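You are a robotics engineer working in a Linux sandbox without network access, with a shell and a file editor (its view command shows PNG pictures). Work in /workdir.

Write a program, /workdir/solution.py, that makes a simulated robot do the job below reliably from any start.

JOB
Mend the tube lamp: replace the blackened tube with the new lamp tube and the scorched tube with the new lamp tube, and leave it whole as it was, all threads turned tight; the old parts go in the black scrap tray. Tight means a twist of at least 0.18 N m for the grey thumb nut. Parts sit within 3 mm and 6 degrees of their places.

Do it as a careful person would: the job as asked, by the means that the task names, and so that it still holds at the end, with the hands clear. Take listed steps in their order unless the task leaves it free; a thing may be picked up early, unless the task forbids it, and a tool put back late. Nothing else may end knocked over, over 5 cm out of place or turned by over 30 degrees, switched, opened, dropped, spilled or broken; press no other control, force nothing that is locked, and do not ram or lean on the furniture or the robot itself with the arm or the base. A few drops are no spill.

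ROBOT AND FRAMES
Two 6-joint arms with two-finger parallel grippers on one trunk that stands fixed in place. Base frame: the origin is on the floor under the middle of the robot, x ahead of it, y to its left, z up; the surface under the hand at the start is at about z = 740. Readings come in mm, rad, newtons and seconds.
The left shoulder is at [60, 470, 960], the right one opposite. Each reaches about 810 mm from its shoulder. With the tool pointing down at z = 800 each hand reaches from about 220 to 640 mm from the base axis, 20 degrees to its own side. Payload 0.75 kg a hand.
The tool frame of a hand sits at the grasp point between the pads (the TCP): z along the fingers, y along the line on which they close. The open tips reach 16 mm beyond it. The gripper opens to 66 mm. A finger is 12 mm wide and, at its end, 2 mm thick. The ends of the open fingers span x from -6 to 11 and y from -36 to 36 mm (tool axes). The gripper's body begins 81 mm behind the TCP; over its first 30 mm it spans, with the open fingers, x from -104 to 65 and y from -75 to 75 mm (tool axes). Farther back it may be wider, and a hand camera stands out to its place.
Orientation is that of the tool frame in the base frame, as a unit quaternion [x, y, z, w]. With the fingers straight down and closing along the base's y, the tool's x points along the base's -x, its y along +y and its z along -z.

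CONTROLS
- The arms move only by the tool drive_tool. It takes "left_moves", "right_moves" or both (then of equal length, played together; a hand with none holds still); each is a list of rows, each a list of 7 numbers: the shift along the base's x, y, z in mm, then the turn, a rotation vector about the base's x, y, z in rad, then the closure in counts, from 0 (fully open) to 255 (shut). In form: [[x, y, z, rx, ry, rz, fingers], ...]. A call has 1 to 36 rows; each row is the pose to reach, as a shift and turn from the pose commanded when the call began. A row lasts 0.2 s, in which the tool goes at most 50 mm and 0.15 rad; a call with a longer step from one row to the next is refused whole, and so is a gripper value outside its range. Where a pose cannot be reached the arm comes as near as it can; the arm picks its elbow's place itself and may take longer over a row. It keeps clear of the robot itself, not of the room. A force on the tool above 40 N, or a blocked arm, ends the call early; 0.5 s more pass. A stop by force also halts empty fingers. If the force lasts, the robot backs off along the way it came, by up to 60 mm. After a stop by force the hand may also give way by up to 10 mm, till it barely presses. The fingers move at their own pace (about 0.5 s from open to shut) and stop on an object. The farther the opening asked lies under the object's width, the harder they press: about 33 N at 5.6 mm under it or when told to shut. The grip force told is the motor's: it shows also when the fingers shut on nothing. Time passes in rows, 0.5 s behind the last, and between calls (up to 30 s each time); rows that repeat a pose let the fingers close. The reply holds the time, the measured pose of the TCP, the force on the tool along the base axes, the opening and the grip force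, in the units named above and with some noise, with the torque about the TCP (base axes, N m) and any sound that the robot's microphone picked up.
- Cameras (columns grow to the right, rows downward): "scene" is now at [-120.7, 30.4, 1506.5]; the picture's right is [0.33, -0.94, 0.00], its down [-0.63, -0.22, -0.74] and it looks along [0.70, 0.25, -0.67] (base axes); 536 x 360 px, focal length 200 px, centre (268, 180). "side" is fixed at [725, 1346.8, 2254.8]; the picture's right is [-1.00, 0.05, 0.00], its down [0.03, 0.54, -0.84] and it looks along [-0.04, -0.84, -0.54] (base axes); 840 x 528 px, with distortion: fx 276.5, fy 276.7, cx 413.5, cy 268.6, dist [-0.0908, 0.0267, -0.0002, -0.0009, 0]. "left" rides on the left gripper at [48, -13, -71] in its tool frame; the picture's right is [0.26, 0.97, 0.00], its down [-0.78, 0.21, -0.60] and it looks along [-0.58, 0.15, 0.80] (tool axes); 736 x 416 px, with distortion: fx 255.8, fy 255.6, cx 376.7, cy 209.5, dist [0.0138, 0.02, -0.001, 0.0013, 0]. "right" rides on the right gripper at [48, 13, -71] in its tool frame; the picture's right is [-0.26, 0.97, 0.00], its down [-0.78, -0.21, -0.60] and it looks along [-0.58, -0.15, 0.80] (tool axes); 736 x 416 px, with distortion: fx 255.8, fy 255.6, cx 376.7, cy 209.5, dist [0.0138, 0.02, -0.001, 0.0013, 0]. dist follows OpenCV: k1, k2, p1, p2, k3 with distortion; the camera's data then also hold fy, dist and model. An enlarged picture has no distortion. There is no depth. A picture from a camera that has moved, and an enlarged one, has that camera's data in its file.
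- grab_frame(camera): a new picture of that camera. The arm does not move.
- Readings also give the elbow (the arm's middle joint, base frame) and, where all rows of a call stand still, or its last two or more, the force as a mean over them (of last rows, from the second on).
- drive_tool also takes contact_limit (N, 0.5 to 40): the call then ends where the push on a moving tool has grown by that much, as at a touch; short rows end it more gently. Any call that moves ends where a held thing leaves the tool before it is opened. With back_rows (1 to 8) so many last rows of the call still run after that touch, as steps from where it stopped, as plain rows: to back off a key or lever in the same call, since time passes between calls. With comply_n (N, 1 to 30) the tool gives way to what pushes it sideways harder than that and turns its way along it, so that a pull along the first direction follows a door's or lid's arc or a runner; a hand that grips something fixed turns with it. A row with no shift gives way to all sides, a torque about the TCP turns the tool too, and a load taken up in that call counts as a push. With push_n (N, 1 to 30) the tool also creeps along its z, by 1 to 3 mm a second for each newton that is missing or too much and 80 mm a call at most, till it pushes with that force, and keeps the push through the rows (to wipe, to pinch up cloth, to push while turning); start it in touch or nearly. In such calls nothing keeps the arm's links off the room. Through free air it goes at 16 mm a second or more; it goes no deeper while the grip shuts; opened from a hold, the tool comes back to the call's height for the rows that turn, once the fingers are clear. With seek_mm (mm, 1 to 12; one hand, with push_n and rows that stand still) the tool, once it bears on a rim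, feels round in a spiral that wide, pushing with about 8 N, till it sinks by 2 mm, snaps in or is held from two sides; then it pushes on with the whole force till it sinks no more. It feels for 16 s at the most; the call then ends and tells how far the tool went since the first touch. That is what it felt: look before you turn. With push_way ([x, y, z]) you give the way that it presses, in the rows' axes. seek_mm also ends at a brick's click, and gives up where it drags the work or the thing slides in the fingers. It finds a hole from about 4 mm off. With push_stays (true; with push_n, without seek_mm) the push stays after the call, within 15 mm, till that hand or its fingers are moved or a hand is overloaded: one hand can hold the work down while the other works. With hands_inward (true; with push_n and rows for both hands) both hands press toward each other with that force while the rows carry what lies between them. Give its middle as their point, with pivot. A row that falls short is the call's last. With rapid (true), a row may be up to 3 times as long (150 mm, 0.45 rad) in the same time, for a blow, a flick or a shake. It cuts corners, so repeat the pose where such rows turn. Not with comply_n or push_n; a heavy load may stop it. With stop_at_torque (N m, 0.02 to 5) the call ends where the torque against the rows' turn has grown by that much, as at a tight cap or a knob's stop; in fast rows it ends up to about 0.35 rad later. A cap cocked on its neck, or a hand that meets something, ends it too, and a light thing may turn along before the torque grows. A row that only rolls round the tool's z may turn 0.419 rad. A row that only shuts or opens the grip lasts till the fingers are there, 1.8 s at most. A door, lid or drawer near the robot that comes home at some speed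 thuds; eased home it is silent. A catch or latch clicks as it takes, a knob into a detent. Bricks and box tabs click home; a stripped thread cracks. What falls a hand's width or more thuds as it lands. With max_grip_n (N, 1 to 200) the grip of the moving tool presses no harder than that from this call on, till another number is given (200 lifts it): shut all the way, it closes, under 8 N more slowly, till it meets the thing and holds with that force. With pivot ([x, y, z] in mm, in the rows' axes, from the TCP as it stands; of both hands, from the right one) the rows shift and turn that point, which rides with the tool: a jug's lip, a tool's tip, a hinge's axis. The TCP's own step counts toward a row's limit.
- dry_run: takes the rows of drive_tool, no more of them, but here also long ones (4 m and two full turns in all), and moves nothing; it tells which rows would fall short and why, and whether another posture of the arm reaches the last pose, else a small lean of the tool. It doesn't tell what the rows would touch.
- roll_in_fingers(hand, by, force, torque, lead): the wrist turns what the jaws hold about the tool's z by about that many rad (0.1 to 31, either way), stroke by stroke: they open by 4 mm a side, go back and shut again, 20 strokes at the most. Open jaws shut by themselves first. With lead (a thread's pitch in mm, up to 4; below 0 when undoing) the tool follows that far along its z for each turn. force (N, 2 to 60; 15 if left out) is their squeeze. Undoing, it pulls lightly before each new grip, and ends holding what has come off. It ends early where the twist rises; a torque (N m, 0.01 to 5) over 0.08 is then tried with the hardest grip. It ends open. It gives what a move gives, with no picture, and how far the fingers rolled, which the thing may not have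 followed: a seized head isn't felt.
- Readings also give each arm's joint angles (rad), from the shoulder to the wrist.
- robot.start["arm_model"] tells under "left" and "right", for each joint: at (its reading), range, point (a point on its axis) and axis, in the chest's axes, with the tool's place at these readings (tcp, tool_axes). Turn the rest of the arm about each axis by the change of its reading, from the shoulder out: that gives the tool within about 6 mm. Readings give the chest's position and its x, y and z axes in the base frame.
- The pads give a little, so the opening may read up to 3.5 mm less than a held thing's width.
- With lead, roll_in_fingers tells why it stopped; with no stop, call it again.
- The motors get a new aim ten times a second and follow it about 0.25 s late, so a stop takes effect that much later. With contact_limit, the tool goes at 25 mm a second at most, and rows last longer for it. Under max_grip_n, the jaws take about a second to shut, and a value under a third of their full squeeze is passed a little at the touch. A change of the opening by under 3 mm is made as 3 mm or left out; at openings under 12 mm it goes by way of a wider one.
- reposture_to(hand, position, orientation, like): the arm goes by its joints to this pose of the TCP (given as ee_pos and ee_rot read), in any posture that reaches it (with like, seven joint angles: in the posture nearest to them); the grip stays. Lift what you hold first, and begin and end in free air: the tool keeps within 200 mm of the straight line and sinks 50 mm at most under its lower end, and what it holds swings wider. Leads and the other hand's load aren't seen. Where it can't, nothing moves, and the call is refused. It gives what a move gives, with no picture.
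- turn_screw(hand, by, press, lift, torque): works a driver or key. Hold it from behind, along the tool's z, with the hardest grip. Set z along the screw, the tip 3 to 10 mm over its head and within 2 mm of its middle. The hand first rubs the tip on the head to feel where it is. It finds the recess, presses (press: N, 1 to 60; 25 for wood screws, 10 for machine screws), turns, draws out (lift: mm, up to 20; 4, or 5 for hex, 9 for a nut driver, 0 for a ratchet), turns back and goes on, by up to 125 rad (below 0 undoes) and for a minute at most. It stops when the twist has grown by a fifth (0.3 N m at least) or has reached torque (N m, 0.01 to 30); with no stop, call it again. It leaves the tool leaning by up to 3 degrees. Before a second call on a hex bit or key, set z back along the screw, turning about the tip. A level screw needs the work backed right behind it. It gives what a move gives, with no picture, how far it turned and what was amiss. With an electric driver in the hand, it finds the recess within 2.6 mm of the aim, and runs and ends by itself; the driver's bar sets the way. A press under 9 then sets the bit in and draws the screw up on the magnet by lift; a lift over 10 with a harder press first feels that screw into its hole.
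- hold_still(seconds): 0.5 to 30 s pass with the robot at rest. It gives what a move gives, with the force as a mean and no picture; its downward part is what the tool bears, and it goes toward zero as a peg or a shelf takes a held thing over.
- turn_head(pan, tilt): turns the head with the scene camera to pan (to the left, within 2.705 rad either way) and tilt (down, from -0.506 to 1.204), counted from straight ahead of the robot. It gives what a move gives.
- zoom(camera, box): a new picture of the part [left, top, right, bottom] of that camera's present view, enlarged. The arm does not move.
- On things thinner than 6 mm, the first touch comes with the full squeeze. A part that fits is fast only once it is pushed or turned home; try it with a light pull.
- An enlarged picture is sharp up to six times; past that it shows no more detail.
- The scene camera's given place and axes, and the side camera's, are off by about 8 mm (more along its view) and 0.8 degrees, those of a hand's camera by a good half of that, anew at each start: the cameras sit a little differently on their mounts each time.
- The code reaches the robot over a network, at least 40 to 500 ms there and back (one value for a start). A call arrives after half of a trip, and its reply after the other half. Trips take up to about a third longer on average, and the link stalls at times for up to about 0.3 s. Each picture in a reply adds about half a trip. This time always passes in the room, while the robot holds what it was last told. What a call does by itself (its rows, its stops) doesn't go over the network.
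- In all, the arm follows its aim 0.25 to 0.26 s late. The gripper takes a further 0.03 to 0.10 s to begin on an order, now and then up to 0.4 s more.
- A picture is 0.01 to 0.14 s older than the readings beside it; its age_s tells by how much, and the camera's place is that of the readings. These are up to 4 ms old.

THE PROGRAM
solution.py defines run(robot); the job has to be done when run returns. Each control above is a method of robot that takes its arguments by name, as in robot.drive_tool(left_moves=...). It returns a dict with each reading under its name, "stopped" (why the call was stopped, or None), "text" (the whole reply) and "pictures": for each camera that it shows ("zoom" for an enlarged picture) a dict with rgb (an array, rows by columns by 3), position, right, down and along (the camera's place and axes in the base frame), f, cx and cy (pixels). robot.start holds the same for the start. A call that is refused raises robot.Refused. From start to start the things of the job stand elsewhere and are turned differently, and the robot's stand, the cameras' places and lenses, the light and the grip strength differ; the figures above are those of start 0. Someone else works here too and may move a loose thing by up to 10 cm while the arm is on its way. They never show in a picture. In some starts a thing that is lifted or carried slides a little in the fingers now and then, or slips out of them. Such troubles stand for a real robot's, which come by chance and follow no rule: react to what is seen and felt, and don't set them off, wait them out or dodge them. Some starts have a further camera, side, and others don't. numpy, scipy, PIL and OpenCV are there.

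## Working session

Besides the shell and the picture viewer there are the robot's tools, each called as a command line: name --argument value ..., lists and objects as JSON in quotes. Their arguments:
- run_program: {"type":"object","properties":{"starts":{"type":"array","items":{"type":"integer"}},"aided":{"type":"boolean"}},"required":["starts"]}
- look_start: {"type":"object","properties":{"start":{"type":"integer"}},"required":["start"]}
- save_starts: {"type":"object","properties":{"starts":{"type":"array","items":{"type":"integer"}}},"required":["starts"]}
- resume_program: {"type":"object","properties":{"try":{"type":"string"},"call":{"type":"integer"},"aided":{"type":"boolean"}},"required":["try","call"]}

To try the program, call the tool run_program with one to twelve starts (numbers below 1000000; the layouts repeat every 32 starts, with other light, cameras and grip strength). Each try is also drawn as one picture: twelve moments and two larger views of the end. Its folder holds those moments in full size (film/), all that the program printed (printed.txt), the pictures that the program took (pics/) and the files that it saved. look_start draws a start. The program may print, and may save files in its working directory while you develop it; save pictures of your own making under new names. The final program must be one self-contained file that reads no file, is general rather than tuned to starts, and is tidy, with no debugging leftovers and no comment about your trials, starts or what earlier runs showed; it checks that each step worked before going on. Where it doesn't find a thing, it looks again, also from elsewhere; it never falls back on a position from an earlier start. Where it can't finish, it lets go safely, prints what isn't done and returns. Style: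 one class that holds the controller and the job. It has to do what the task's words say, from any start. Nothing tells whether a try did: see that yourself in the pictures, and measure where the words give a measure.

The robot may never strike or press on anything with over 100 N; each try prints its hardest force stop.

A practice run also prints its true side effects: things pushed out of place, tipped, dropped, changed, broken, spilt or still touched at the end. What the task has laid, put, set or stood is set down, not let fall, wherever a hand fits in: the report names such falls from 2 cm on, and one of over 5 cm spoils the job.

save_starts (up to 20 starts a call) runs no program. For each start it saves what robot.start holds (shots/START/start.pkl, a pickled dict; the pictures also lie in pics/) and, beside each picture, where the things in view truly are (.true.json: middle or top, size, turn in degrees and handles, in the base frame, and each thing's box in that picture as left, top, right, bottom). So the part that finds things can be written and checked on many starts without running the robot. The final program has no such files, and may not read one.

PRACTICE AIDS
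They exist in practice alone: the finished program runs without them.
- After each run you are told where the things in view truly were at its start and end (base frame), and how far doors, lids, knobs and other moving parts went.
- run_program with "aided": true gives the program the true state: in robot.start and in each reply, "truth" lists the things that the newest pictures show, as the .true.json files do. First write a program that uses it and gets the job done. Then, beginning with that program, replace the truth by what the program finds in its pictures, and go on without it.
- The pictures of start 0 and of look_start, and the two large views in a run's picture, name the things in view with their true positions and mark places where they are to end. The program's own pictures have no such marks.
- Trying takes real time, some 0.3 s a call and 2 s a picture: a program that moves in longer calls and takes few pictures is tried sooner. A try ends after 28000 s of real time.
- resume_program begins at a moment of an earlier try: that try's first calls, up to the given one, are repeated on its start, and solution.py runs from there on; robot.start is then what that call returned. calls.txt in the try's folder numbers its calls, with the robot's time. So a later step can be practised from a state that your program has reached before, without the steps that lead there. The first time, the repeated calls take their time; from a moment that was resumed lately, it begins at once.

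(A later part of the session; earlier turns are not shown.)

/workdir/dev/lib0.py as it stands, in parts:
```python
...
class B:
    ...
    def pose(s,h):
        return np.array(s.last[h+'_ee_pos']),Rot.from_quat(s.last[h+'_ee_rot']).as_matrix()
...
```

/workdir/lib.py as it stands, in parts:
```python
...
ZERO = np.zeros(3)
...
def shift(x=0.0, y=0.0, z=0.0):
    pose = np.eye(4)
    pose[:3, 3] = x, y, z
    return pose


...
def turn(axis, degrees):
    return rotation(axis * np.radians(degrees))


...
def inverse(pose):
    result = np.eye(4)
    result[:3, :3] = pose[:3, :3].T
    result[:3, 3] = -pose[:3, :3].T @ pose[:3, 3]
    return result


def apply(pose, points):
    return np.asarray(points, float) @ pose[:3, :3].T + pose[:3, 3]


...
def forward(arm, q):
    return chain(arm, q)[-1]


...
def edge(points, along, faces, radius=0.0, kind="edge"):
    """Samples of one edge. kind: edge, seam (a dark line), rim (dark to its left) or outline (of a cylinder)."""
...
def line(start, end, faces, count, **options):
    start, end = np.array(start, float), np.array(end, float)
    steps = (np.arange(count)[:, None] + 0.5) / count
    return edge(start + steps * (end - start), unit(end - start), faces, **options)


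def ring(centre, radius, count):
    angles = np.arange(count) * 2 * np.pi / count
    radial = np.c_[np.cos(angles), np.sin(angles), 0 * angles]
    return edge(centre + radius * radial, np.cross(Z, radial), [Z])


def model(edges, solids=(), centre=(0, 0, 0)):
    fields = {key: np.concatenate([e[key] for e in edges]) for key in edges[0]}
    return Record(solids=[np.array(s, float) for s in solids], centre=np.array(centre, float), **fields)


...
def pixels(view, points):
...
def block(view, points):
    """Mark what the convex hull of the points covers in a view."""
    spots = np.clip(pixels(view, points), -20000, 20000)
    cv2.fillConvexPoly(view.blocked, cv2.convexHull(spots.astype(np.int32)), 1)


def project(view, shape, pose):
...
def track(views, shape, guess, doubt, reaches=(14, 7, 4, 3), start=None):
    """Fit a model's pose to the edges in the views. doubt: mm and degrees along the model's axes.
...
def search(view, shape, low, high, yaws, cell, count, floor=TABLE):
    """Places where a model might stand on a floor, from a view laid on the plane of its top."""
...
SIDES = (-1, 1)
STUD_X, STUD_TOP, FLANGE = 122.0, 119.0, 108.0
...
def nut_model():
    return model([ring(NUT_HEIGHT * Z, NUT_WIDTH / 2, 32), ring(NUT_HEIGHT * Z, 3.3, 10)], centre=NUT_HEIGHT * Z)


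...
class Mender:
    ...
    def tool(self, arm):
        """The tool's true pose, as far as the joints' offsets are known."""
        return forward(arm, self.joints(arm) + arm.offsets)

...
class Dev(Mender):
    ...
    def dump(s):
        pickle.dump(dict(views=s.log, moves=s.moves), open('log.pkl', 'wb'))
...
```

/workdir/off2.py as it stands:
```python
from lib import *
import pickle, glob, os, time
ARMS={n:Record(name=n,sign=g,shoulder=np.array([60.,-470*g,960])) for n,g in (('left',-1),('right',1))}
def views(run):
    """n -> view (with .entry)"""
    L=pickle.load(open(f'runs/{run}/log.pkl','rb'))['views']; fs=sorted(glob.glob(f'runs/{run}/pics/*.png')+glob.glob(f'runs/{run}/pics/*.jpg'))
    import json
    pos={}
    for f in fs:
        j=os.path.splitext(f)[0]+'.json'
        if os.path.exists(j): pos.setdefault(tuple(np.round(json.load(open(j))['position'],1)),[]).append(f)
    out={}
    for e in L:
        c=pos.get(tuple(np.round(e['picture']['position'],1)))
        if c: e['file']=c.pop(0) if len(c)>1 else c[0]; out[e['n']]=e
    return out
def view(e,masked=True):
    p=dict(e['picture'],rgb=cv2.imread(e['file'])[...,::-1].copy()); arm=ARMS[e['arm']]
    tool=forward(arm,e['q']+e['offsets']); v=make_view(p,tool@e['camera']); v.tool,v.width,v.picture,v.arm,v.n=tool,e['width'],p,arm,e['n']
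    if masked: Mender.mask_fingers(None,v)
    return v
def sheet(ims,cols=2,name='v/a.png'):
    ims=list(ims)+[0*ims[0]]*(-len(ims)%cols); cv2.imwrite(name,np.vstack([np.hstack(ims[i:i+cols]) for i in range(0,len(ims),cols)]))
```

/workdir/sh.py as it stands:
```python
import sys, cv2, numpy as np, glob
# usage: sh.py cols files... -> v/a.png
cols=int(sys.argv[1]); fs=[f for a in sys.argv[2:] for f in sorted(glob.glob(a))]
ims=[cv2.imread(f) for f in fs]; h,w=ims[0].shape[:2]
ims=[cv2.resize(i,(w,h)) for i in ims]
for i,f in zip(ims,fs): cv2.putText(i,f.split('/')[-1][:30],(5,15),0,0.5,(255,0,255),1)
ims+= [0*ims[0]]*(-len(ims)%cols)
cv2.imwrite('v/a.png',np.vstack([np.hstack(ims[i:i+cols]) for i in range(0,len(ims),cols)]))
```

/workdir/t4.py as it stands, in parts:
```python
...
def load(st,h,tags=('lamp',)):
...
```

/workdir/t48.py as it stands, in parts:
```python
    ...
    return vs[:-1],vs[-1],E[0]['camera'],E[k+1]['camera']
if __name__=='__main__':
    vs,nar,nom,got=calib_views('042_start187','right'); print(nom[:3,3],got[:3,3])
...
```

```bash
cd /workdir && R=runs/044_start213; ./py sh.py 2 $R/d0622* $R/d0625* $R/d0637* $R/d0684*; cat > t53.py <<'E'
import re,glob,sys
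for f in sorted(glob.glob(sys.argv[1])):
    seq=[];on=False;n=0
    for l in open(f):
        if 'CHECKPOINT hood' in l: on=True
        if not on: continue
        m=re.search(r' ([lr]) on stud .*p=\[ *(\S+) +(\S+) +(\S+?) *\] F=\[ *\S+ +\S+ +(\S+?) *\]',l)
        if m: seq.append(f'{m[1]}{-float(m[4]):.0f}/{float(m[5]):.0f}N')
        m=re.search(r'pulled: gap (\S+) short (\S+)',l)
        if m: seq.append(f'[g{m[1]} s{m[2]}]')
        elif 'done up 4.' in l: seq.append('OK|')
    if seq: print(f[5:17],' '.join(seq)[:260])
E
python3 t53.py 'runs/04[024]_start*/out.txt'
```

```text
040_start160 l9/9N [g2.4 s6.2] OK| r10/14N r10/14N r9/13N [g-1.2 s4.6] OK|
040_start165 l5/4N [g-2.2 s6.0] OK| r10/2N r13/15N r13/15N r13/16N r13/12N r13/13N r13/15N r13/12N r8/12N [g1.2 s5.0] OK|
040_start167 l10/12N l5/9N [g-1.3 s4.4] OK| r7/-0N [g7.0 s6.2]
040_start168 l9/10N [g-1.5 s7.2] OK| r5/4N [g-1.5 s6.8] OK|
040_start170 l5/3N [g-0.5 s7.6] OK| r5/8N [g-1.3 s3.8] OK|
040_start172 l14/17N l9/9N [g3.1 s4.3] OK| r9/12N [g-1.3 s2.7] OK|
040_start173 l10/14N l10/14N l6/4N [g-0.7 s8.2] OK| r5/5N [g-1.8 s6.0] OK|
040_start174 l14/16N l8/14N [g0.2 s5.5] OK| l15/16N l15/12N l10/14N [g2.0 s5.0] OK|
040_start175 l9/14N [g2.3 s3.2] OK| l9/12N [g0.7 s5.5] OK|
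040_start176 l9/12N [g10.0 s-1.6] l10/11N l10/16N l10/13N l5/7N [g-0.4 s6.5] OK| l10/13N l10/11N l5/7N [g-0.9 s6.9] OK|
040_start177 l6/8N [g-0.4 s6.3] OK| r6/6N [g-1.1 s3.6] OK|
042_start185 l13/17N l13/20N l13/20N l13/21N l12/21N l12/21N l11/17N l12/19N l7/10N [g-2.1 s6.4] OK| l8/8N [g1.8 s3.1] OK|
042_start186 l14/17N l9/12N [g2.4 s3.0] OK| r10/15N r10/14N r10/14N r10/13N r10/13N r10/12N r10/7N r13/15N r12/15N r12/14N r12/14N r12/14N r12/10N r11/8N r12/11N r12/14N r12/13N r12/11N r12/10N r12/13N r12/13N r12/14N r12/9N r7/5N [g0.2 s2.5] OK|
042_start190 l8/7N [g2.0 s4.6] OK| r10/14N r10/13N r10/12N r10/14N r5/8N [g-1.1 s1.5] OK|
042_start191 l5/7N [g-1.7 s6.9] OK| r14/16N r9/9N [g0.9 s3.2] OK|
042_start199 l8/8N [g0.9 s2.5] OK| r8/14N [g1.5 s4.4] OK|
044_start200 l6/10N [g0.4 s4.7] OK| r5/5N [g-1.6 s5.0] OK|
044_start201 l6/7N [g-0.6 s7.1] OK| l9/12N [g0.2 s4.4] OK|
044_start203 l7/8N [g1.0 s6.8] OK| l10/13N l10/11N l10/15N l10/9N l9/13N [g6.5 s1.8]
044_start213 l9/14N [g8.0 s-0.8] l6/9N [g7.5 s-0.2] l5/4N [g6.6 s0.9] l4/1N [g7.9 s-0.7] l5/3N [g7.0 s0.5] l5/2N [g5.9 s1.7] l5/3N [g6.6 s0.9] l5/3N [g7.1 s0.8] l4/2N [g9.0 s-1.2] l5/2N [g6.2 s1.2] l5/2N [g6.4 s1.2] l5/3N [g6.1 s1.1] l5/3N [g7.1 s0.4] l4/3N [g6.9 s0.6] l5/
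044_start214 l11/15N l11/13N l11/14N l11/15N l10/15N l11/12N l6/4N [g-4.3 s8.9] OK| r5/4N [g7.3 s0.3] r7/4N [g11.2 s-3.7] r10/10N r10/13N r10/13N r10/11N r6/3N [g7.8 s-0.3] r6/8N [g9.1 s-1.3] r9/2N [g-2.1 s6.9] OK|
044_start219 l8/6N [g1.7 s4.9] OK| r10/7N r10/11N r10/12N r10/9N r10/10N r10/7N r10/11N r11/13N r11/12N r11/12N r11/8N r11/12N r11/13N r10/10N r11/13N r11/9N r11/13N r11/12N r11/13N r11/7N r11/10N r11/11N r10/11N r10/7N r11/10N r11/13N r11/8N r10/7N r11/12N r10/8N r6/5N [g
044_start225 l6/4N [g-1.3 s7.4] OK| r10/12N r10/10N r10/13N r9/10N r10/13N r4/6N [g-1.4 s2.0] OK|
044_start243 l10/10N l10/10N l10/13N l5/4N [g-1.9 s7.9] OK| r4/11N [g-1.9 s10.0] OK|
```

View /workdir/v/a.png

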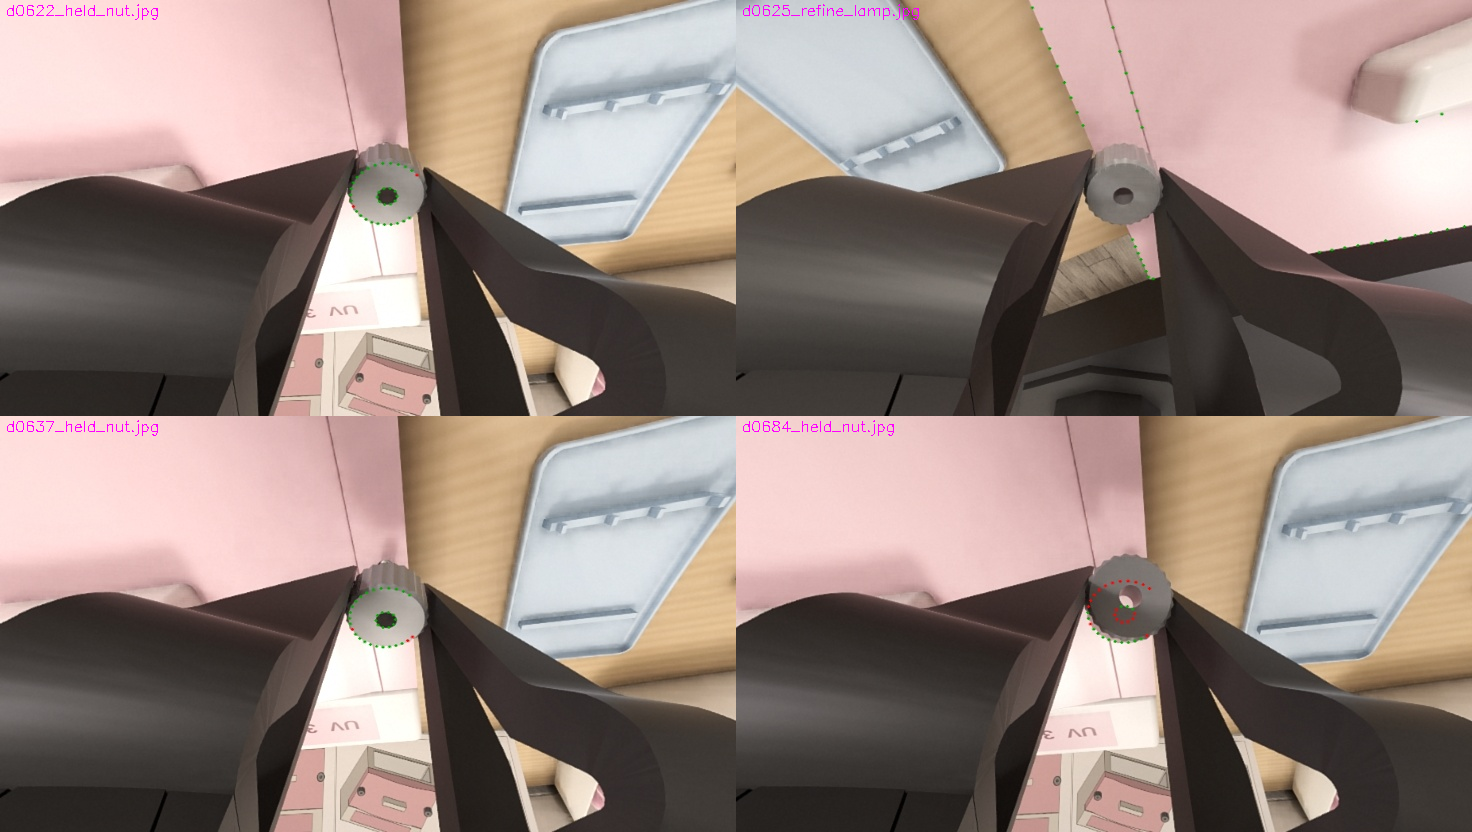

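```bash
cd /workdir && cat > t54.py <<'E'
import re,glob,sys,numpy as np
P=r'p=\[ *(\S+) +(\S+) +(\S+?) *\]'
rows=[]
for f in sorted(glob.glob(sys.argv[1])):
    n=0;st=None
    for l in open(f):
        m=re.search(r' ([lr]) over stud .*'+P,l)
        if m: ov=[float(x) for x in m.groups()[1:]]; n+=1
        m=re.search(r' ([lr]) on stud .*'+P,l)
        if m: on=[float(x) for x in m.groups()[1:]]
        m=re.search(r' ([lr]) started .*'+P,l)
        if m: arm=m[1]; st=[float(x) for x in m.groups()[1:]]
        m=re.search(r'pulled: gap (\S+) short (\S+)',l)
        if m and st:
            if float(m[1])<4: rows.append((arm,f[14:17],n,ov[:2],on,st)); n=0
            st=None
for r in sorted(rows): print(*r)
E
python3 t54.py 'runs/04[024]_start*/out.txt'
```

```text
l 160 1 [-0.3, -1.0] [2.4, -1.3, -8.9] [5.9, -3.4, -7.8]
l 165 1 [-0.2, 0.3] [0.4, -0.4, -5.3] [0.5, -0.2, -4.3]
l 167 2 [-0.3, -1.8] [-0.0, -1.5, -5.4] [0.3, -1.1, -4.2]
l 168 1 [-0.3, 0.2] [0.4, -0.9, -9.1] [0.4, -0.8, -4.1]
l 170 1 [0.1, -0.1] [-0.5, -1.1, -5.2] [0.5, -1.3, -4.0]
l 172 2 [0.8, -0.4] [3.1, -0.2, -9.3] [2.9, -0.5, -7.8]
l 173 3 [-0.5, -2.0] [-0.5, -1.4, -5.5] [0.2, -1.3, -4.3]
l 174 2 [1.1, -1.0] [1.4, -0.8, -8.2] [1.7, -1.5, -6.9]
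l 174 3 [-1.3, -0.9] [-0.7, -0.1, -9.7] [0.8, -0.6, -8.4]
l 175 1 [-0.1, -0.6] [1.1, -0.2, -8.9] [1.0, -0.4, -8.0]
l 175 1 [0.9, -0.0] [1.0, -1.1, -9.3] [0.7, -2.0, -7.3]
l 176 3 [-0.6, -1.3] [-0.9, -0.3, -4.8] [-0.8, -0.3, -3.7]
l 176 5 [-0.5, -2.8] [-0.2, -1.4, -5.3] [0.1, -1.6, -4.5]
l 177 1 [-0.2, 0.4] [-0.5, -0.6, -5.5] [-0.1, -0.7, -4.5]
l 185 1 [0.4, -0.4] [0.9, -0.5, -7.9] [0.9, -0.8, -7.0]
l 185 9 [2.1, -1.2] [1.8, -1.3, -6.9] [2.2, -0.9, -5.8]
l 186 2 [2.0, -0.1] [3.8, -0.4, -9.0] [3.1, -0.2, -7.9]
l 190 1 [-0.4, -0.0] [1.7, -1.1, -8.5] [2.1, -1.7, -7.0]
l 191 1 [0.5, -0.6] [0.1, 0.3, -5.0] [0.1, 0.2, -3.7]
l 199 1 [-0.1, -0.0] [1.1, -0.3, -7.9] [1.0, 0.1, -6.8]
l 200 1 [0.4, -0.0] [0.2, -1.3, -6.2] [0.7, -1.1, -5.2]
l 201 1 [-0.5, -0.3] [-0.3, -0.8, -6.5] [0.5, -1.4, -5.4]
l 201 1 [0.1, 0.3] [1.8, -0.4, -9.2] [2.1, -0.5, -8.0]
l 203 1 [0.5, 0.2] [0.1, -0.6, -7.2] [0.3, -0.9, -6.3]
l 214 7 [1.1, 0.8] [1.1, 0.3, -5.6] [1.2, 0.0, -4.6]
l 219 1 [0.2, -0.3] [2.3, -0.1, -8.2] [1.9, 0.1, -6.8]
l 225 1 [0.4, -0.5] [0.4, -0.1, -6.0] [0.9, 0.1, -4.7]
l 243 4 [-1.7, -1.1] [-2.2, -0.8, -4.9] [-1.3, -1.0, -3.7]
r 160 3 [0.6, -1.1] [1.0, -1.1, -9.4] [0.3, -0.9, -4.3]
r 165 9 [1.7, 2.1] [2.3, 0.9, -8.5] [1.9, 0.7, -7.5]
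r 168 1 [0.3, -0.5] [-0.1, 0.4, -5.1] [-0.5, 0.6, -4.0]
r 170 1 [0.3, 0.3] [-0.5, -0.2, -5.2] [-0.6, -0.1, -3.9]
r 172 1 [0.0, 0.6] [-0.3, 0.9, -9.1] [-1.0, 0.6, -4.5]
r 173 1 [-0.4, 0.6] [-1.0, -0.1, -4.6] [-0.9, 0.2, -3.5]
r 177 1 [0.8, 0.2] [0.2, 0.5, -5.7] [-0.2, 0.5, -4.5]
r 186 24 [-2.1, 0.0] [-1.0, 0.6, -6.7] [-1.4, -0.3, -5.6]
r 190 5 [-1.2, 0.1] [-1.3, -0.8, -5.1] [-0.8, -1.1, -4.3]
r 191 2 [1.2, 1.0] [2.7, 2.7, -8.8] [1.8, 1.8, -7.5]
r 199 1 [0.2, -0.5] [-0.0, 0.6, -8.3] [-0.3, 0.4, -7.1]
r 200 1 [-0.2, 0.7] [0.3, -0.3, -5.4] [0.1, 0.1, -4.0]
r 214 9 [0.4, -0.3] [0.1, 0.2, -9.0] [-0.2, 0.2, -4.7]
r 219 31 [-0.3, 0.1] [-1.5, -0.3, -5.5] [-1.1, -0.9, -4.5]
r 225 6 [-0.9, 0.6] [-2.0, -0.4, -4.4] [-1.4, -1.2, -3.2]
r 243 1 [-0.7, 0.1] [-0.7, -0.9, -4.4] [-0.7, -0.7, -3.3]
```

```bash
cd /workdir && cat > t55.py <<'E'
from off2 import *
import re
P=r'p=\[ *(\S+) +(\S+) +(\S+?) *\]'
data=[]
for f in sorted(glob.glob('runs/04[024]_start*/out.txt')):
    run=f.split('/')[1]; V=None; st=None; bad=False
    for l in open(f):
        m=re.search(r'\[(\d+)\] . fix nut',l)
        if m: fx=int(m[1]); bad=False
        m=re.search(r'\[(\d+)\] . held nut',l)
        if m: n=int(m[1])
        m=re.search(r'\[(\d+)\] . refine lamp',l)
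        if m: nl=int(m[1])
        m=re.search(r' ([lr]) started .*'+P,l)
        if m: st=np.array([float(x) for x in m.groups()[1:]])
        m=re.search(r'pulled: gap (\S+) short (\S+)',l)
        if m and st is not None:
            if float(m[1])<4 and not bad:
                V=V or views(run); held=V[nl]['held']
                data.append(dict(run=run,e=V[n],e2=V[nl],e0=V[fx],held=held,true=held[:3,3]-st-[0,0,4.3]))
            else: bad=True
            st=None
pickle.dump(data,open('nutdata.pkl','wb'))
ims=[]
for d in data[::3][:12]:
    v=view(d['e']); c=pixels(v,apply(v.tool@d['held'],[0,0,11])).astype(int)
    im=cv2.resize(v.picture['rgb'][c[1]-55:c[1]+55,c[0]-55:c[0]+55,::-1],None,fx=3,fy=3,interpolation=cv2.INTER_CUBIC)
    for p in pixels(v,apply(v.tool@d['held'],nut_model().points)): cv2.circle(im,tuple(np.int32((p-c+55+.5)*3-.5)),1,(0,0,255),-1)
    cv2.putText(im,'%s %.1f'%(d['run'][-3:],(d['true']-d['held'][:3,3])[2]),(3,14),0,.5,(255,0,0),1); ims.append(im)
sheet(ims,4)
for d in data: print(d['run'][-3:],d['e']['arm'][0],d['held'][:3,3],d['true'],end=' ; ')
E
./py t55.py
```

```text
160 l [-1.2 -0.5 17.2] [-7.1  2.9 20.7] ; 160 r [ 0.5 -0.1 20.1] [ 0.2  0.8 20.1] ; 165 l [ 1.4  0.2 18.4] [ 0.9  0.4 18.4] ; 165 r [-0.7  0.5 18.2] [-2.6 -0.2 21.4] ; 167 l [ 2.4  0.2 19.1] [ 2.1  1.3 19. ] ; 168 l [ 1.   0.2 17.8] [ 0.6  1.  17.6] ; 168 r [ 1.6 -0.2 19.6] [ 2.1 -0.8 19.3] ; 170 l [-0.4  0.  21.7] [-0.9  1.3 21.4] ; 170 r [ 3.  -0.2 20.8] [ 3.6 -0.1 20.4] ; 172 l [ 3.4 -0.3 20.1] [ 0.5  0.2 23.6] ; 172 r [ 4.  -0.  19.5] [ 5.  -0.6 19.7] ; 173 l [ 0.1 -0.1 18.8] [-0.1  1.2 18.8] ; 173 r [ 1.8 -0.1 19. ] [ 2.7 -0.3 18.2] ; 174 l [ 2.1 -0.4 21.3] [ 0.4  1.1 23.9] ; 174 l [ 1.  -0.6 18.2] [ 0.2 -0.  22.3] ; 175 l [ 2.7 -0.4 19.7] [ 2.   1.6 22.7] ; 175 l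 [ 2.  -0.5 20. ] [ 1.  -0.1 23.7] ; 176 l [ 3.2  0.2 19.4] [ 4.   0.5 18.8] ; 177 l [ 2.8 -0.  17.9] [ 2.9  0.7 18.1] ; 177 r [ 1.5 -0.  17.7] [ 1.7 -0.5 17.9] ; 185 l [-1.5 -0.1 16.9] [-3.7  0.8 18.4] ; 185 l [ 2.4 -0.4 19.2] [ 1.5  0.4 21.9] ; 186 l [ 1.9 -0.5 17.6] [-1.2 -0.3 21.2] ; 186 r [ 1.9  0.1 20.8] [ 3.3  0.4 22.1] ; 190 l [ 2.4 -0.5 20. ] [ 0.3  1.2 22.7] ; 190 r [ 2.9 -0.1 19.9] [ 3.7  1.  19.9] ; 191 l [ 3.3  0.1 19. ] [ 3.2 -0.1 18.4] ; 191 r [ 1.9  0.7 19.9] [ 0.1 -1.1 23.1] ; 199 l [ 0.9 -0.2 20. ] [-0.1 -0.3 22.5] ; 199 r [-0.8 -0.2 17.3] [-0.5 -0.6 20.1] ; 200 l [ 4.1 -0.2 22.6] [ 3.4  0.9 23.5] ; 200 r [-0.1 -0.1 19.3] [-0.2 -0.2 19. ] ; 201 l [-0.4 -0.2 20.5] [-0.9  1.2 21.6] ; 201 l [ 0.6 -0.4 18.3] [-1.5  0.1 22. ] ; 203 l [ 0.  -0.1 20. ] [-0.3  0.8 22. ] ; 214 l [-0.4 -0.1 21.7] [-1.6 -0.1 22. ] ; 219 l [ 3.2 -0.3 20.6] [ 1.3 -0.4 23.1] ; 219 r [ 3.3 -0.  17.5] [ 4.4  0.9 17.7] ; 225 l [ 0.3  0.  18.1] [-0.6 -0.1 18.5] ; 225 r [ 2.9 -0.1 19.7] [ 4.3  1.1 18.6] ; 243 l [ 2.4  0.2 19.1] [ 3.7  1.2 18.5] ; 243 r [ 3.6 -0.3 18. ] [ 4.3  0.4 17. ] ; 
```

View /workdir/v/a.png

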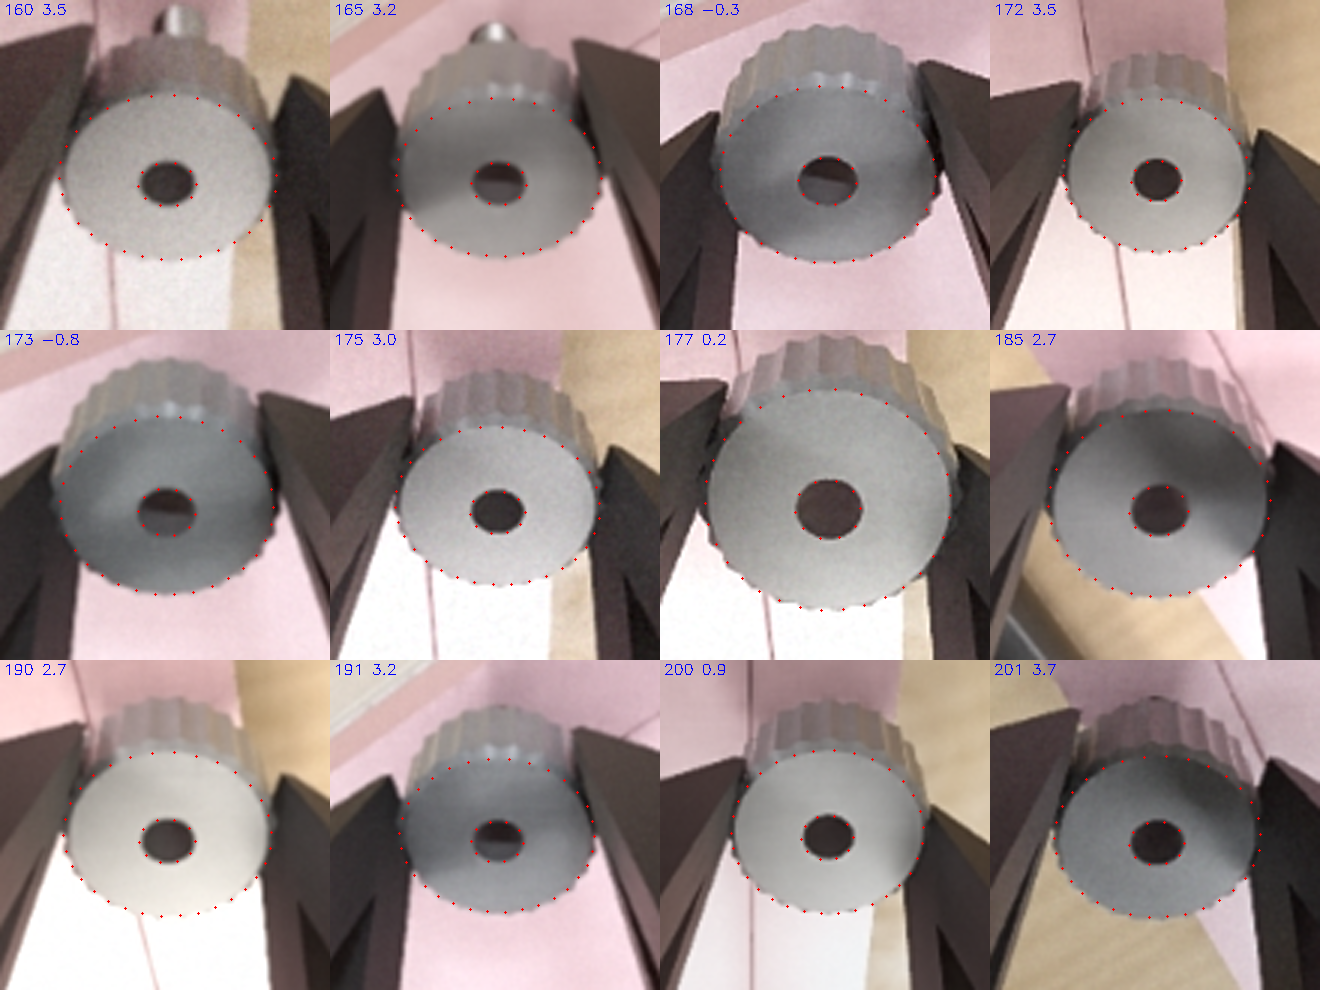

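```bash
cd /workdir && cat > t56.py <<'E'
from off2 import *
data=pickle.load(open('nutdata.pkl','rb'))
Vs=[(view(d['e']),view(d['e2'])) for d in data]
def rim(z,r,n,faces):
    a=np.arange(n)*2*np.pi/n; rad=np.c_[np.cos(a),np.sin(a),0*a]
    return edge(z*Z+r*rad,np.cross(Z,rad),[rad if f is None else f for f in faces])
def sil(z,r,n,up):
    e=rim(z,r,n,[up*Z,None]); e['radius'][:]=0.01; return e
def test(name,shape,reaches):
    out=[]
    for d,vs in zip(data,Vs):
        row=[]
        for v in vs:
            g=v.tool@shift(*d['held'][:3,3])@turn(Y,180)
            f=track([v],shape,g,(9,9,9,.3,.3,.1),reaches); row+=[*((inverse(v.tool)@f.pose)[:3,3]-d['true']),f.share]
        out.append(row)
    o=np.array(out)[1:]; print(name,reaches,'mean',o.mean(0).round(2).tolist(),'sd',o.std(0).round(2).tolist()); return o
if __name__=='__main__':
  hole=ring(14*Z,3.3,10)
  for re_ in ((7,4,3),(7,7,7),(10,10,10)):
    test('old',nut_model(),re_)
    test('61',model([ring(14*Z,12.4,61),hole],centre=14*Z),re_)
    test('sil',model([sil(13.5,12.6,61,1),sil(0,12.6,61,-1),hole],centre=14*Z),re_)
    test('near',model([sil(13.5,12.6,61,1),hole],centre=14*Z),re_)
    test('hole',model([ring(14*Z,3.3,20)],centre=14*Z),re_)
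E
./py t56.py
```

```text
old (7, 4, 3) mean [-0.53, -0.35, -0.03, 0.95, -0.68, -0.3, 0.2, 0.95] sd [1.04, 0.66, 1.29, 0.04, 1.07, 0.68, 0.87, 0.03]
61 (7, 4, 3) mean [-1.12, -0.33, 0.91, 0.95, -1.18, -0.29, 1.02, 0.94] sd [1.07, 0.66, 1.3, 0.03, 1.1, 0.67, 1.09, 0.03]
sil (7, 4, 3) mean [0.06, -0.35, -0.8, 0.96, 0.13, -0.32, -0.84, 0.96] sd [0.9, 0.72, 0.7, 0.03, 0.91, 0.71, 0.51, 0.03]
near (7, 4, 3) mean [-0.29, -0.38, -0.33, 0.98, -0.16, -0.3, -0.44, 0.98] sd [1.02, 0.71, 0.91, 0.02, 1.07, 0.71, 0.87, 0.02]
hole (7, 4, 3) mean [-1.48, -0.21, 1.65, 1.0, -1.21, -0.32, 1.29, 1.0] sd [0.91, 0.72, 1.19, 0.0, 0.98, 0.7, 0.88, 0.0]
old (7, 7, 7) mean [-0.23, -0.36, -0.42, 0.94, -0.14, -0.29, -0.49, 0.94] sd [0.91, 0.7, 1.05, 0.06, 1.07, 0.72, 1.09, 0.06]
61 (7, 7, 7) mean [-0.72, -0.32, 0.4, 0.94, -0.56, -0.24, 0.22, 0.92] sd [0.9, 0.67, 1.14, 0.07, 1.15, 0.69, 1.23, 0.08]
sil (7, 7, 7) mean [0.03, -0.35, -0.73, 0.98, 0.15, -0.34, -0.84, 0.98] sd [0.86, 0.72, 0.68, 0.02, 0.85, 0.72, 0.46, 0.02]
near (7, 7, 7) mean [-0.36, -0.39, -0.21, 0.99, -0.27, -0.35, -0.29, 1.0] sd [0.94, 0.7, 0.92, 0.01, 0.9, 0.7, 0.76, 0.01]
hole (7, 7, 7) mean [-0.62, -0.34, 0.26, 1.0, -0.51, -0.38, 0.12, 1.0] sd [0.72, 0.69, 1.11, 0.0, 0.78, 0.69, 1.06, 0.0]
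old (10, 10, 10) mean [0.21, -0.39, -0.97, 0.93, 0.28, -0.31, -1.05, 0.92] sd [0.89, 0.76, 1.1, 0.06, 0.97, 0.76, 1.0, 0.07]
61 (10, 10, 10) mean [-0.25, -0.35, -0.2, 0.92, -0.09, -0.26, -0.39, 0.91] sd [0.9, 0.71, 1.12, 0.07, 1.0, 0.71, 1.08, 0.07]
sil (10, 10, 10) mean [0.04, -0.39, -0.7, 0.98, 0.18, -0.35, -0.89, 0.97] sd [0.8, 0.72, 0.73, 0.02, 0.79, 0.72, 0.48, 0.03]
near (10, 10, 10) mean [-0.25, -0.42, -0.34, 0.99, -0.32, -0.35, -0.25, 0.99] sd [0.89, 0.71, 1.0, 0.01, 0.8, 0.69, 0.84, 0.02]
hole (10, 10, 10) mean [-0.21, -0.41, -0.39, 1.0, -0.28, -0.41, -0.35, 1.0] sd [0.75, 0.72, 1.34, 0.02, 0.78, 0.72, 1.32, 0.0]
```

```bash
cd /workdir && cat > t57.py <<'E'
from t56 import *
o=test('sil',model([sil(13.5,12.72,61,1),sil(0,12.72,61,-1),ring(14*Z,3.3,10)],centre=14*Z),(14,7,4,3))
ims=[]; cache={}
for d,r in zip(data[1:],o):
    V=cache.setdefault(d['run'],views(d['run'])); n=max(k for k in V if k<d['e']['n']); e=V[n]; v=view(e)
    block(v,apply(v.tool@shift(*d['true'])@turn(Y,180),np.r_[ring(0*Z,13,20)['points'],ring(14*Z,13,20)['points']]))
    lamp=v.pose@e['items'][-1][1]; side=np.sign(apply(inverse(lamp),v.tool[:3,3])[0])
    stud=model([line([0,0,1],[0,0,10],[ZERO],8,radius=3*t,kind='outline') for t in SIDES]+[sil(10.5,2.9,16,1),sil(0,3.2,16,-1)],centre=5*Z)
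    g=lamp@shift(side*STUD_X,0,FLANGE); f=track([v],stud,g,(1.5,1.5,.1,.1,.1,.1),(4,3)); off=(inverse(g)@f.pose)[:3,3]
    t2=forward(v.arm,d['e2']['q']+d['e2']['offsets']); res=lamp[:3,:3].T@t2[:3,:3]@((r[:3]+r[4:7])/2)
    print(d['run'][-3:],e['arm'][0],int(side),'res tool',(r[:3]+r[4:7])/2,'lamp',res[:2],'stud',off[:2],round(f.share,2),round(f.support))
    if len(ims)<12 and len(cache)%2:
        c=pixels(v,apply(g,[0,0,5])).astype(int); im=cv2.resize(v.picture['rgb'][c[1]-25:c[1]+25,c[0]-25:c[0]+25,::-1],None,fx=5,fy=5,interpolation=cv2.INTER_CUBIC)
        for p in project(v,stud,f.pose).spots: cv2.circle(im,tuple(np.int32((p-c+25+.5)*5-.5)),1,(0,0,255),-1)
        ims.append(im)
sheet(ims,6)
E
./py t57.py | sort -k2,3
```

```text
sil (14, 7, 4, 3) mean [-0.3, -0.32, -0.19, 0.96, -0.23, -0.29, -0.23, 0.96] sd [0.91, 0.69, 0.71, 0.02, 0.92, 0.68, 0.53, 0.03]
165 l -1 res tool [ 1.  -0.2 -0.5] lamp [0.4 0.9] stud [-0.7 -0.1] 0.96 10
167 l -1 res tool [ 1.  -1.2 -0.7] lamp [-0.6  1.4] stud [-0.7  0.1] 0.89 7
168 l -1 res tool [ 1.1 -0.9 -0.6] lamp [-0.2  1.4] stud [-0.7 -0. ] 0.82 9
170 l -1 res tool [ 0.7 -1.2  0.3] lamp [-0.6  1.2] stud [-0.8  0.4] 0.87 9
172 l -1 res tool [-0.3 -0.   0.3] lamp [-0.2 -0.3] stud [-0.4  0.1] 0.85 6
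173 l -1 res tool [ 0.5 -1.2 -0.3] lamp [-0.7  1. ] stud [-0.5  0.1] 0.71 8
174 l -1 res tool [-0.8 -1.1  0.3] lamp [-1.3 -0.1] stud [-0.2 -0.1] 0.97 4
175 l -1 res tool [-2.7 -1.5  0.5] lamp [-2.6 -1.8] stud [-0.9 -0.5] 0.92 7
177 l -1 res tool [ 0.3 -0.7 -0.6] lamp [-0.4  0.6] stud [-0.7 -0.6] 0.73 4
185 l -1 res tool [ 0.5 -0.5  0.7] lamp [-0.2  0.7] stud [0.7 1.3] 0.65 5
186 l -1 res tool [-0.6  0.6  0. ] lamp [ 0.2 -0.8] stud [-0.6 -0.7] 0.92 10
190 l -1 res tool [-1.3 -1.1  0.9] lamp [-1.7 -0.4] stud [-0.1 -0.6] 0.58 7
191 l -1 res tool [0.6 0.2 0. ] lamp [0.5 0.4] stud [-0.4  0.1] 0.61 5
199 l -1 res tool [ 0.1  0.4 -0.9] lamp [ 0.4 -0.1] stud [-0.2 -0.5] 0.75 7
200 l -1 res tool [ 0.6 -0.9 -0.4] lamp [-0.5  0.9] stud [-0.4 -0. ] 0.86 5
201 l -1 res tool [ 0.1 -1.1 -0.2] lamp [-0.9  0.7] stud [ 0.1 -0.7] 0.65 7
203 l -1 res tool [-0.2 -0.7 -1.2] lamp [-0.7 -0.3] stud [0.9 0.1] 0.94 8
214 l -1 res tool [0.5 0.4 0.8] lamp [0.6 0.2] stud [-0.5 -0.7] 0.88 9
219 l -1 res tool [-1.2  0.5  0.9] lamp [-0.3 -1.2] stud [-1.1  0.2] 0.68 5
225 l -1 res tool [ 1.1  0.2 -0.4] lamp [0.7 0.8] stud [-0.4 -0.7] 0.91 9
243 l -1 res tool [-0.4 -1.2 -0.5] lamp [-1.2 -0. ] stud [-0.5 -0.4] 0.71 4
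174 l 1 res tool [-1.7  0.2 -0.4] lamp [-1.3 -1.1] stud [-0.1 -0.6] 0.88 9
175 l 1 res tool [-2.   0.3 -0. ] lamp [-1.4 -1.4] stud [-0.7 -0.6] 0.82 7
176 l 1 res tool [-0.3 -0.4 -0. ] lamp [-0.5 -0.1] stud [-0.5 -0.4] 0.91 6
185 l 1 res tool [-1.5 -0.3 -0. ] lamp [-1.4 -0.5] stud [-0.8  0.1] 0.86 3
201 l 1 res tool [-1.   0.2 -0.4] lamp [-0.8 -0.7] stud [-0.7 -0.1] 0.84 9
160 r 1 res tool [ 0.6 -0.9 -0.3] lamp [-0.9 -0.5] stud [0.7 0.2] 0.9 8
165 r 1 res tool [-0.9  0.2 -0.7] lamp [ 0.8 -0.3] stud [0. 0.] 0.0 0
168 r 1 res tool [ 0.1  0.7 -0.5] lamp [0.1 0.7] stud [0.9 0. ] 0.8 7
170 r 1 res tool [-0.4 -0.2  0.2] lamp [ 0.2 -0.4] stud [ 0.6 -0.8] 0.73 7
172 r 1 res tool [-0.3  0.6 -1. ] lamp [0.6 0.3] stud [-0.3 -0.6] 0.8 2
173 r 1 res tool [-0.3  0.2  0.1] lamp [0.3 0.2] stud [ 1.1 -0.1] 0.67 5
177 r 1 res tool [ 0.3  0.5 -0.7] lamp [0.  0.6] stud [-0.1  0.5] 0.81 8
186 r 1 res tool [-1.7 -0.5 -0.7] lamp [ 1.  -1.4] stud [0. 0.] 0.0 0
190 r 1 res tool [-0.2 -1.  -0.7] lamp [-0.6 -0.9] stud [0.8 0.3] 1.0 6
191 r 1 res tool [-1.3  1.1  0.1] lamp [1.7 0.1] stud [-0.3 -0.6] 0.86 6
199 r 1 res tool [ 0.2  0.5 -1.9] lamp [-0.1  0.5] stud [ 0.3 -0.5] 0.8 8
200 r 1 res tool [ 0.8  0.2 -0.6] lamp [-0.7  0.4] stud [1.  0.1] 0.84 8
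219 r 1 res tool [-1.1 -0.9 -0.2] lamp [ 0.2 -1.4] stud [0.9 0.2] 0.76 4
225 r 1 res tool [-0.9 -1.2  0.5] lamp [ 0.  -1.4] stud [0. 0.] 0.0 0
243 r 1 res tool [-0.  -0.6  0.1] lamp [-0.2 -0.6] stud [0.7 0.5] 0.85 7
```

View /workdir/v/a.png

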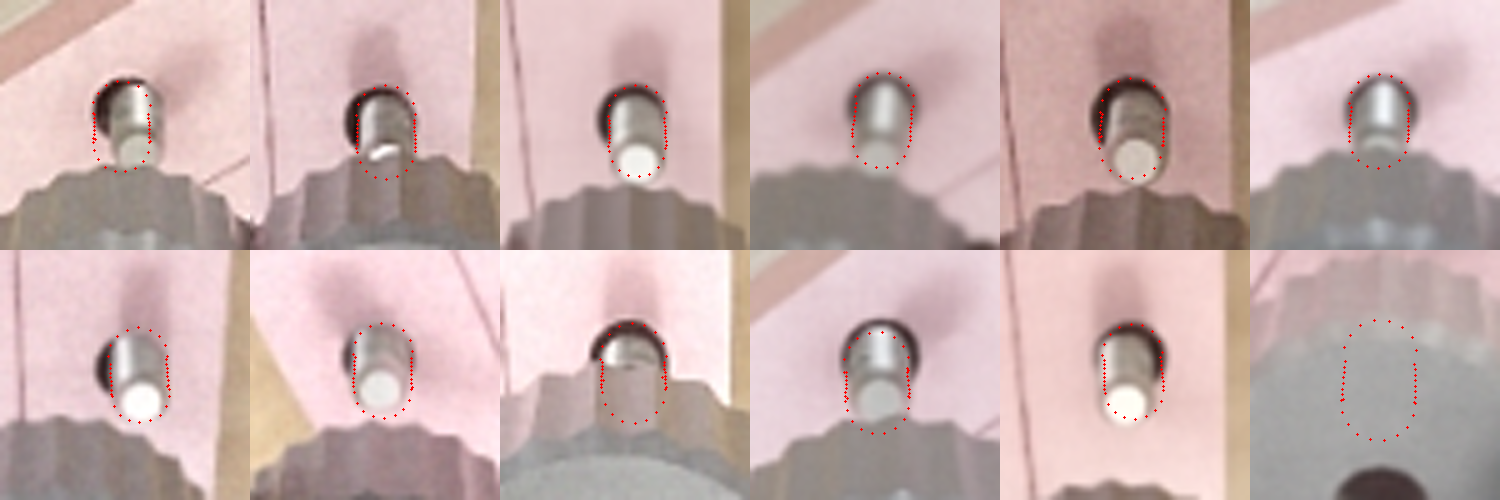

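```bash
cd /workdir && grep -n -B8 -A34 "gap 6.5 short 1.8" runs/044_start203/out.txt | grep -v "loose \|over stud" | cut -c1-150 | sed 's/ Tz=.* w=/ w=/'; python3 - <<'E'
import re,glob,numpy as np
on=[];off=[]
for f in sorted(glob.glob('/workdir/runs/04[024]_start*/out.txt')):
    L=open(f).read().split('CHECKPOINT nuts')[0].split('\n'); h=0
    for i,l in enumerate(L):
        m=re.search(r'undone (\S+)',l)
        if m: h=float(m[1])
        m=re.search(r'pulled: gap (\S+) short (\S+) share (\S+) \S+ (\S+)',l)
        if m: (on if 'refine' in L[i+1] else off).append([h,*map(float,m.groups())])
np.set_printoptions(precision=2,suppress=True)
for a in on,off: print(len(a)); print(np.percentile(a,[0,5,50,95,100],axis=0))
E
```

```text
404-[815] l on stud t=1812 p=[ 1.6 -0.7 -9.6] F=[ 0.1  0.6 11.1] w=25.0 f=22.8
406-[820] l on stud t=1821 p=[ 0.3 -1.3 -9.5] F=[ 0.7 -0.6 15.1] w=25.0 f=22.2
408-[825] l on stud t=1829 p=[-1.6 -1.1 -9.5] F=[-1.6  2.8  9.4] w=25.0 f=22.2
410-[829] l on stud t=1836 p=[ 1.2  0.9 -9.1] F=[-1.1 -0.3 12.7] w=25.0 f=21.9
411-[831] l started t=1842 p=[-0.1  5.9 -9.3] F=[ 3.7 -6.6  2.8] w=25.0 f=23.0
412:[833] l pulled: gap 6.5 short 1.8 share 0.83 34 3.0 t=1843 p=[-1.8  0.9 30.5] F=[-0.5  1.2 -3. ] w=25.0 f=22.7
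413-  [841] l fix lamp share 0.92 sup 151 sc 100 cov 0.42 sp 0.3 moved [-0.  -1.3  0.2] [-0.3  0.  -0.1]
414-  [843] l fix lamp share 0.92 sup 108 sc 72 cov 0.30 sp 0.4 moved [-0.2  0.1  0. ] [0.1 0.2 0.1]
415-  [845] l fix lamp share 0.89 sup 94 sc 58 cov 0.26 sp 0.7 moved [-0.1  0.2 -0.4] [-0.  -0.2  0. ]
416-[846] l closed in t=1870 p=[-0.1 -0.2  0.3] F=[ 5.5 -8.5 -1.5] w=44.9 f=0.1
417-  [848] l refine lamp share 0.92 sup 54 sc 35 cov 0.15 sp 1.0 moved [ 0.2  0.4 -0.4] [ 0.1 -0.1  0.3]
418-Trying again: the fingers missed the nut
419-  [867] l fix lamp share 0.95 sup 155 sc 105 cov 0.43 sp 0.3 moved [-0.4 -0.6  0.7] [-0.2  0.2 -0.3]
420-  [869] l fix lamp share 0.96 sup 115 sc 81 cov 0.32 sp 0.4 moved [-0.1  0.2  0.2] [ 0.2  0.2 -0. ]
421-  [871] l fix lamp share 0.90 sup 99 sc 69 cov 0.27 sp 0.7 moved [ 0.1  1.  -1. ] [-0.  -0.2  0. ]
422-[877] l closed in t=1934 p=[-1.4  0.2 -5.8] F=[-5.   4.1 17.8] w=44.1 f=0.1
423-Trying again: the fingers don't get round the lamp
424-  [888] l fix lamp share 0.96 sup 153 sc 106 cov 0.43 sp 0.3 moved [ 0.1 -1.2  1. ] [-0.1  0.  -0. ]
425-  [890] l fix lamp share 0.97 sup 113 sc 79 cov 0.32 sp 0.4 moved [-0.2  0.4  0.1] [ 0.1  0.2 -0. ]
426-  [892] l fix lamp share 0.92 sup 99 sc 69 cov 0.28 sp 0.7 moved [-0.   0.2 -1.1] [-0.  -0.2  0.2]
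427-[898] l closed in t=1974 p=[-0.9 -0.2 -6.2] F=[-5.1  4.3 21.4] w=44.1 f=0.1
428-Trying again: the fingers don't get round the lamp
429-  [909] l fix lamp share 0.96 sup 149 sc 103 cov 0.42 sp 0.3 moved [ 0.1 -0.5  1.2] [-0.1  0.  -0.1]
430-  [911] l fix lamp share 0.97 sup 110 sc 76 cov 0.31 sp 0.5 moved [-0.1  0.3 -0.6] [0.1 0.1 0. ]
431-  [913] l fix lamp share 0.95 sup 103 sc 72 cov 0.29 sp 0.5 moved [-0.2  0.1 -0.3] [-0. -0.  0.]
432-[919] l closed in t=2013 p=[-1.6  0.9 -6.2] F=[-4.6  6.7 27. ] w=44.3 f=0.4
433-Trying again: the fingers don't get round the lamp
434-  [930] l fix lamp share 0.95 sup 145 sc 102 cov 0.40 sp 0.3 moved [ 0.3 -0.3  0.7] [-0.1  0.  -0. ]
435-  [932] l fix lamp share 0.91 sup 100 sc 68 cov 0.28 sp 0.5 moved [ 0.   0.3 -0.4] [0.2 0.  0.1]
436-  [934] l fix lamp share 0.90 sup 96 sc 69 cov 0.27 sp 0.5 moved [-0.3  0.2  0. ] [-0. -0. -0.]
437-[940] l closed in t=2052 p=[-0.9 -0.1 -5.8] F=[-4.9  4.8 28.4] w=44.1 f=0.1
438-Trying again: the fingers don't get round the lamp
439-Traceback (most recent call last):
440-  File "solution.py", line 2138, in mend
441-    step()
442-    ~~~~^^
443-  File "solution.py", line 2117, in close_up
444-    self.attempt(self.refit_nut, nut)
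445-    ~~~~~~~~~~~~^^^^^^^^^^^^^^^^^^^^^
446-  File "solution.py", line 2089, in attempt
143
[[ 4.61 -3.6  -0.7   0.79  0.2 ]
 [ 4.64 -1.38  2.13  0.83  0.2 ]
 [ 5.53  0.1   5.7   0.89  1.1 ]
 [ 5.57  1.49  7.6   0.95  1.8 ]
 [ 6.49  5.9   8.3   0.97  3.  ]]
71
[[ 6.46  3.5  -2.8   0.78  0.2 ]
 [ 6.49  6.2  -1.55  0.81  0.2 ]
 [ 6.49  8.    0.1   0.88  1.1 ]
 [ 6.49 10.05  1.45  0.94  1.7 ]
 [ 7.42 11.9   1.9   0.96  2.  ]]
```

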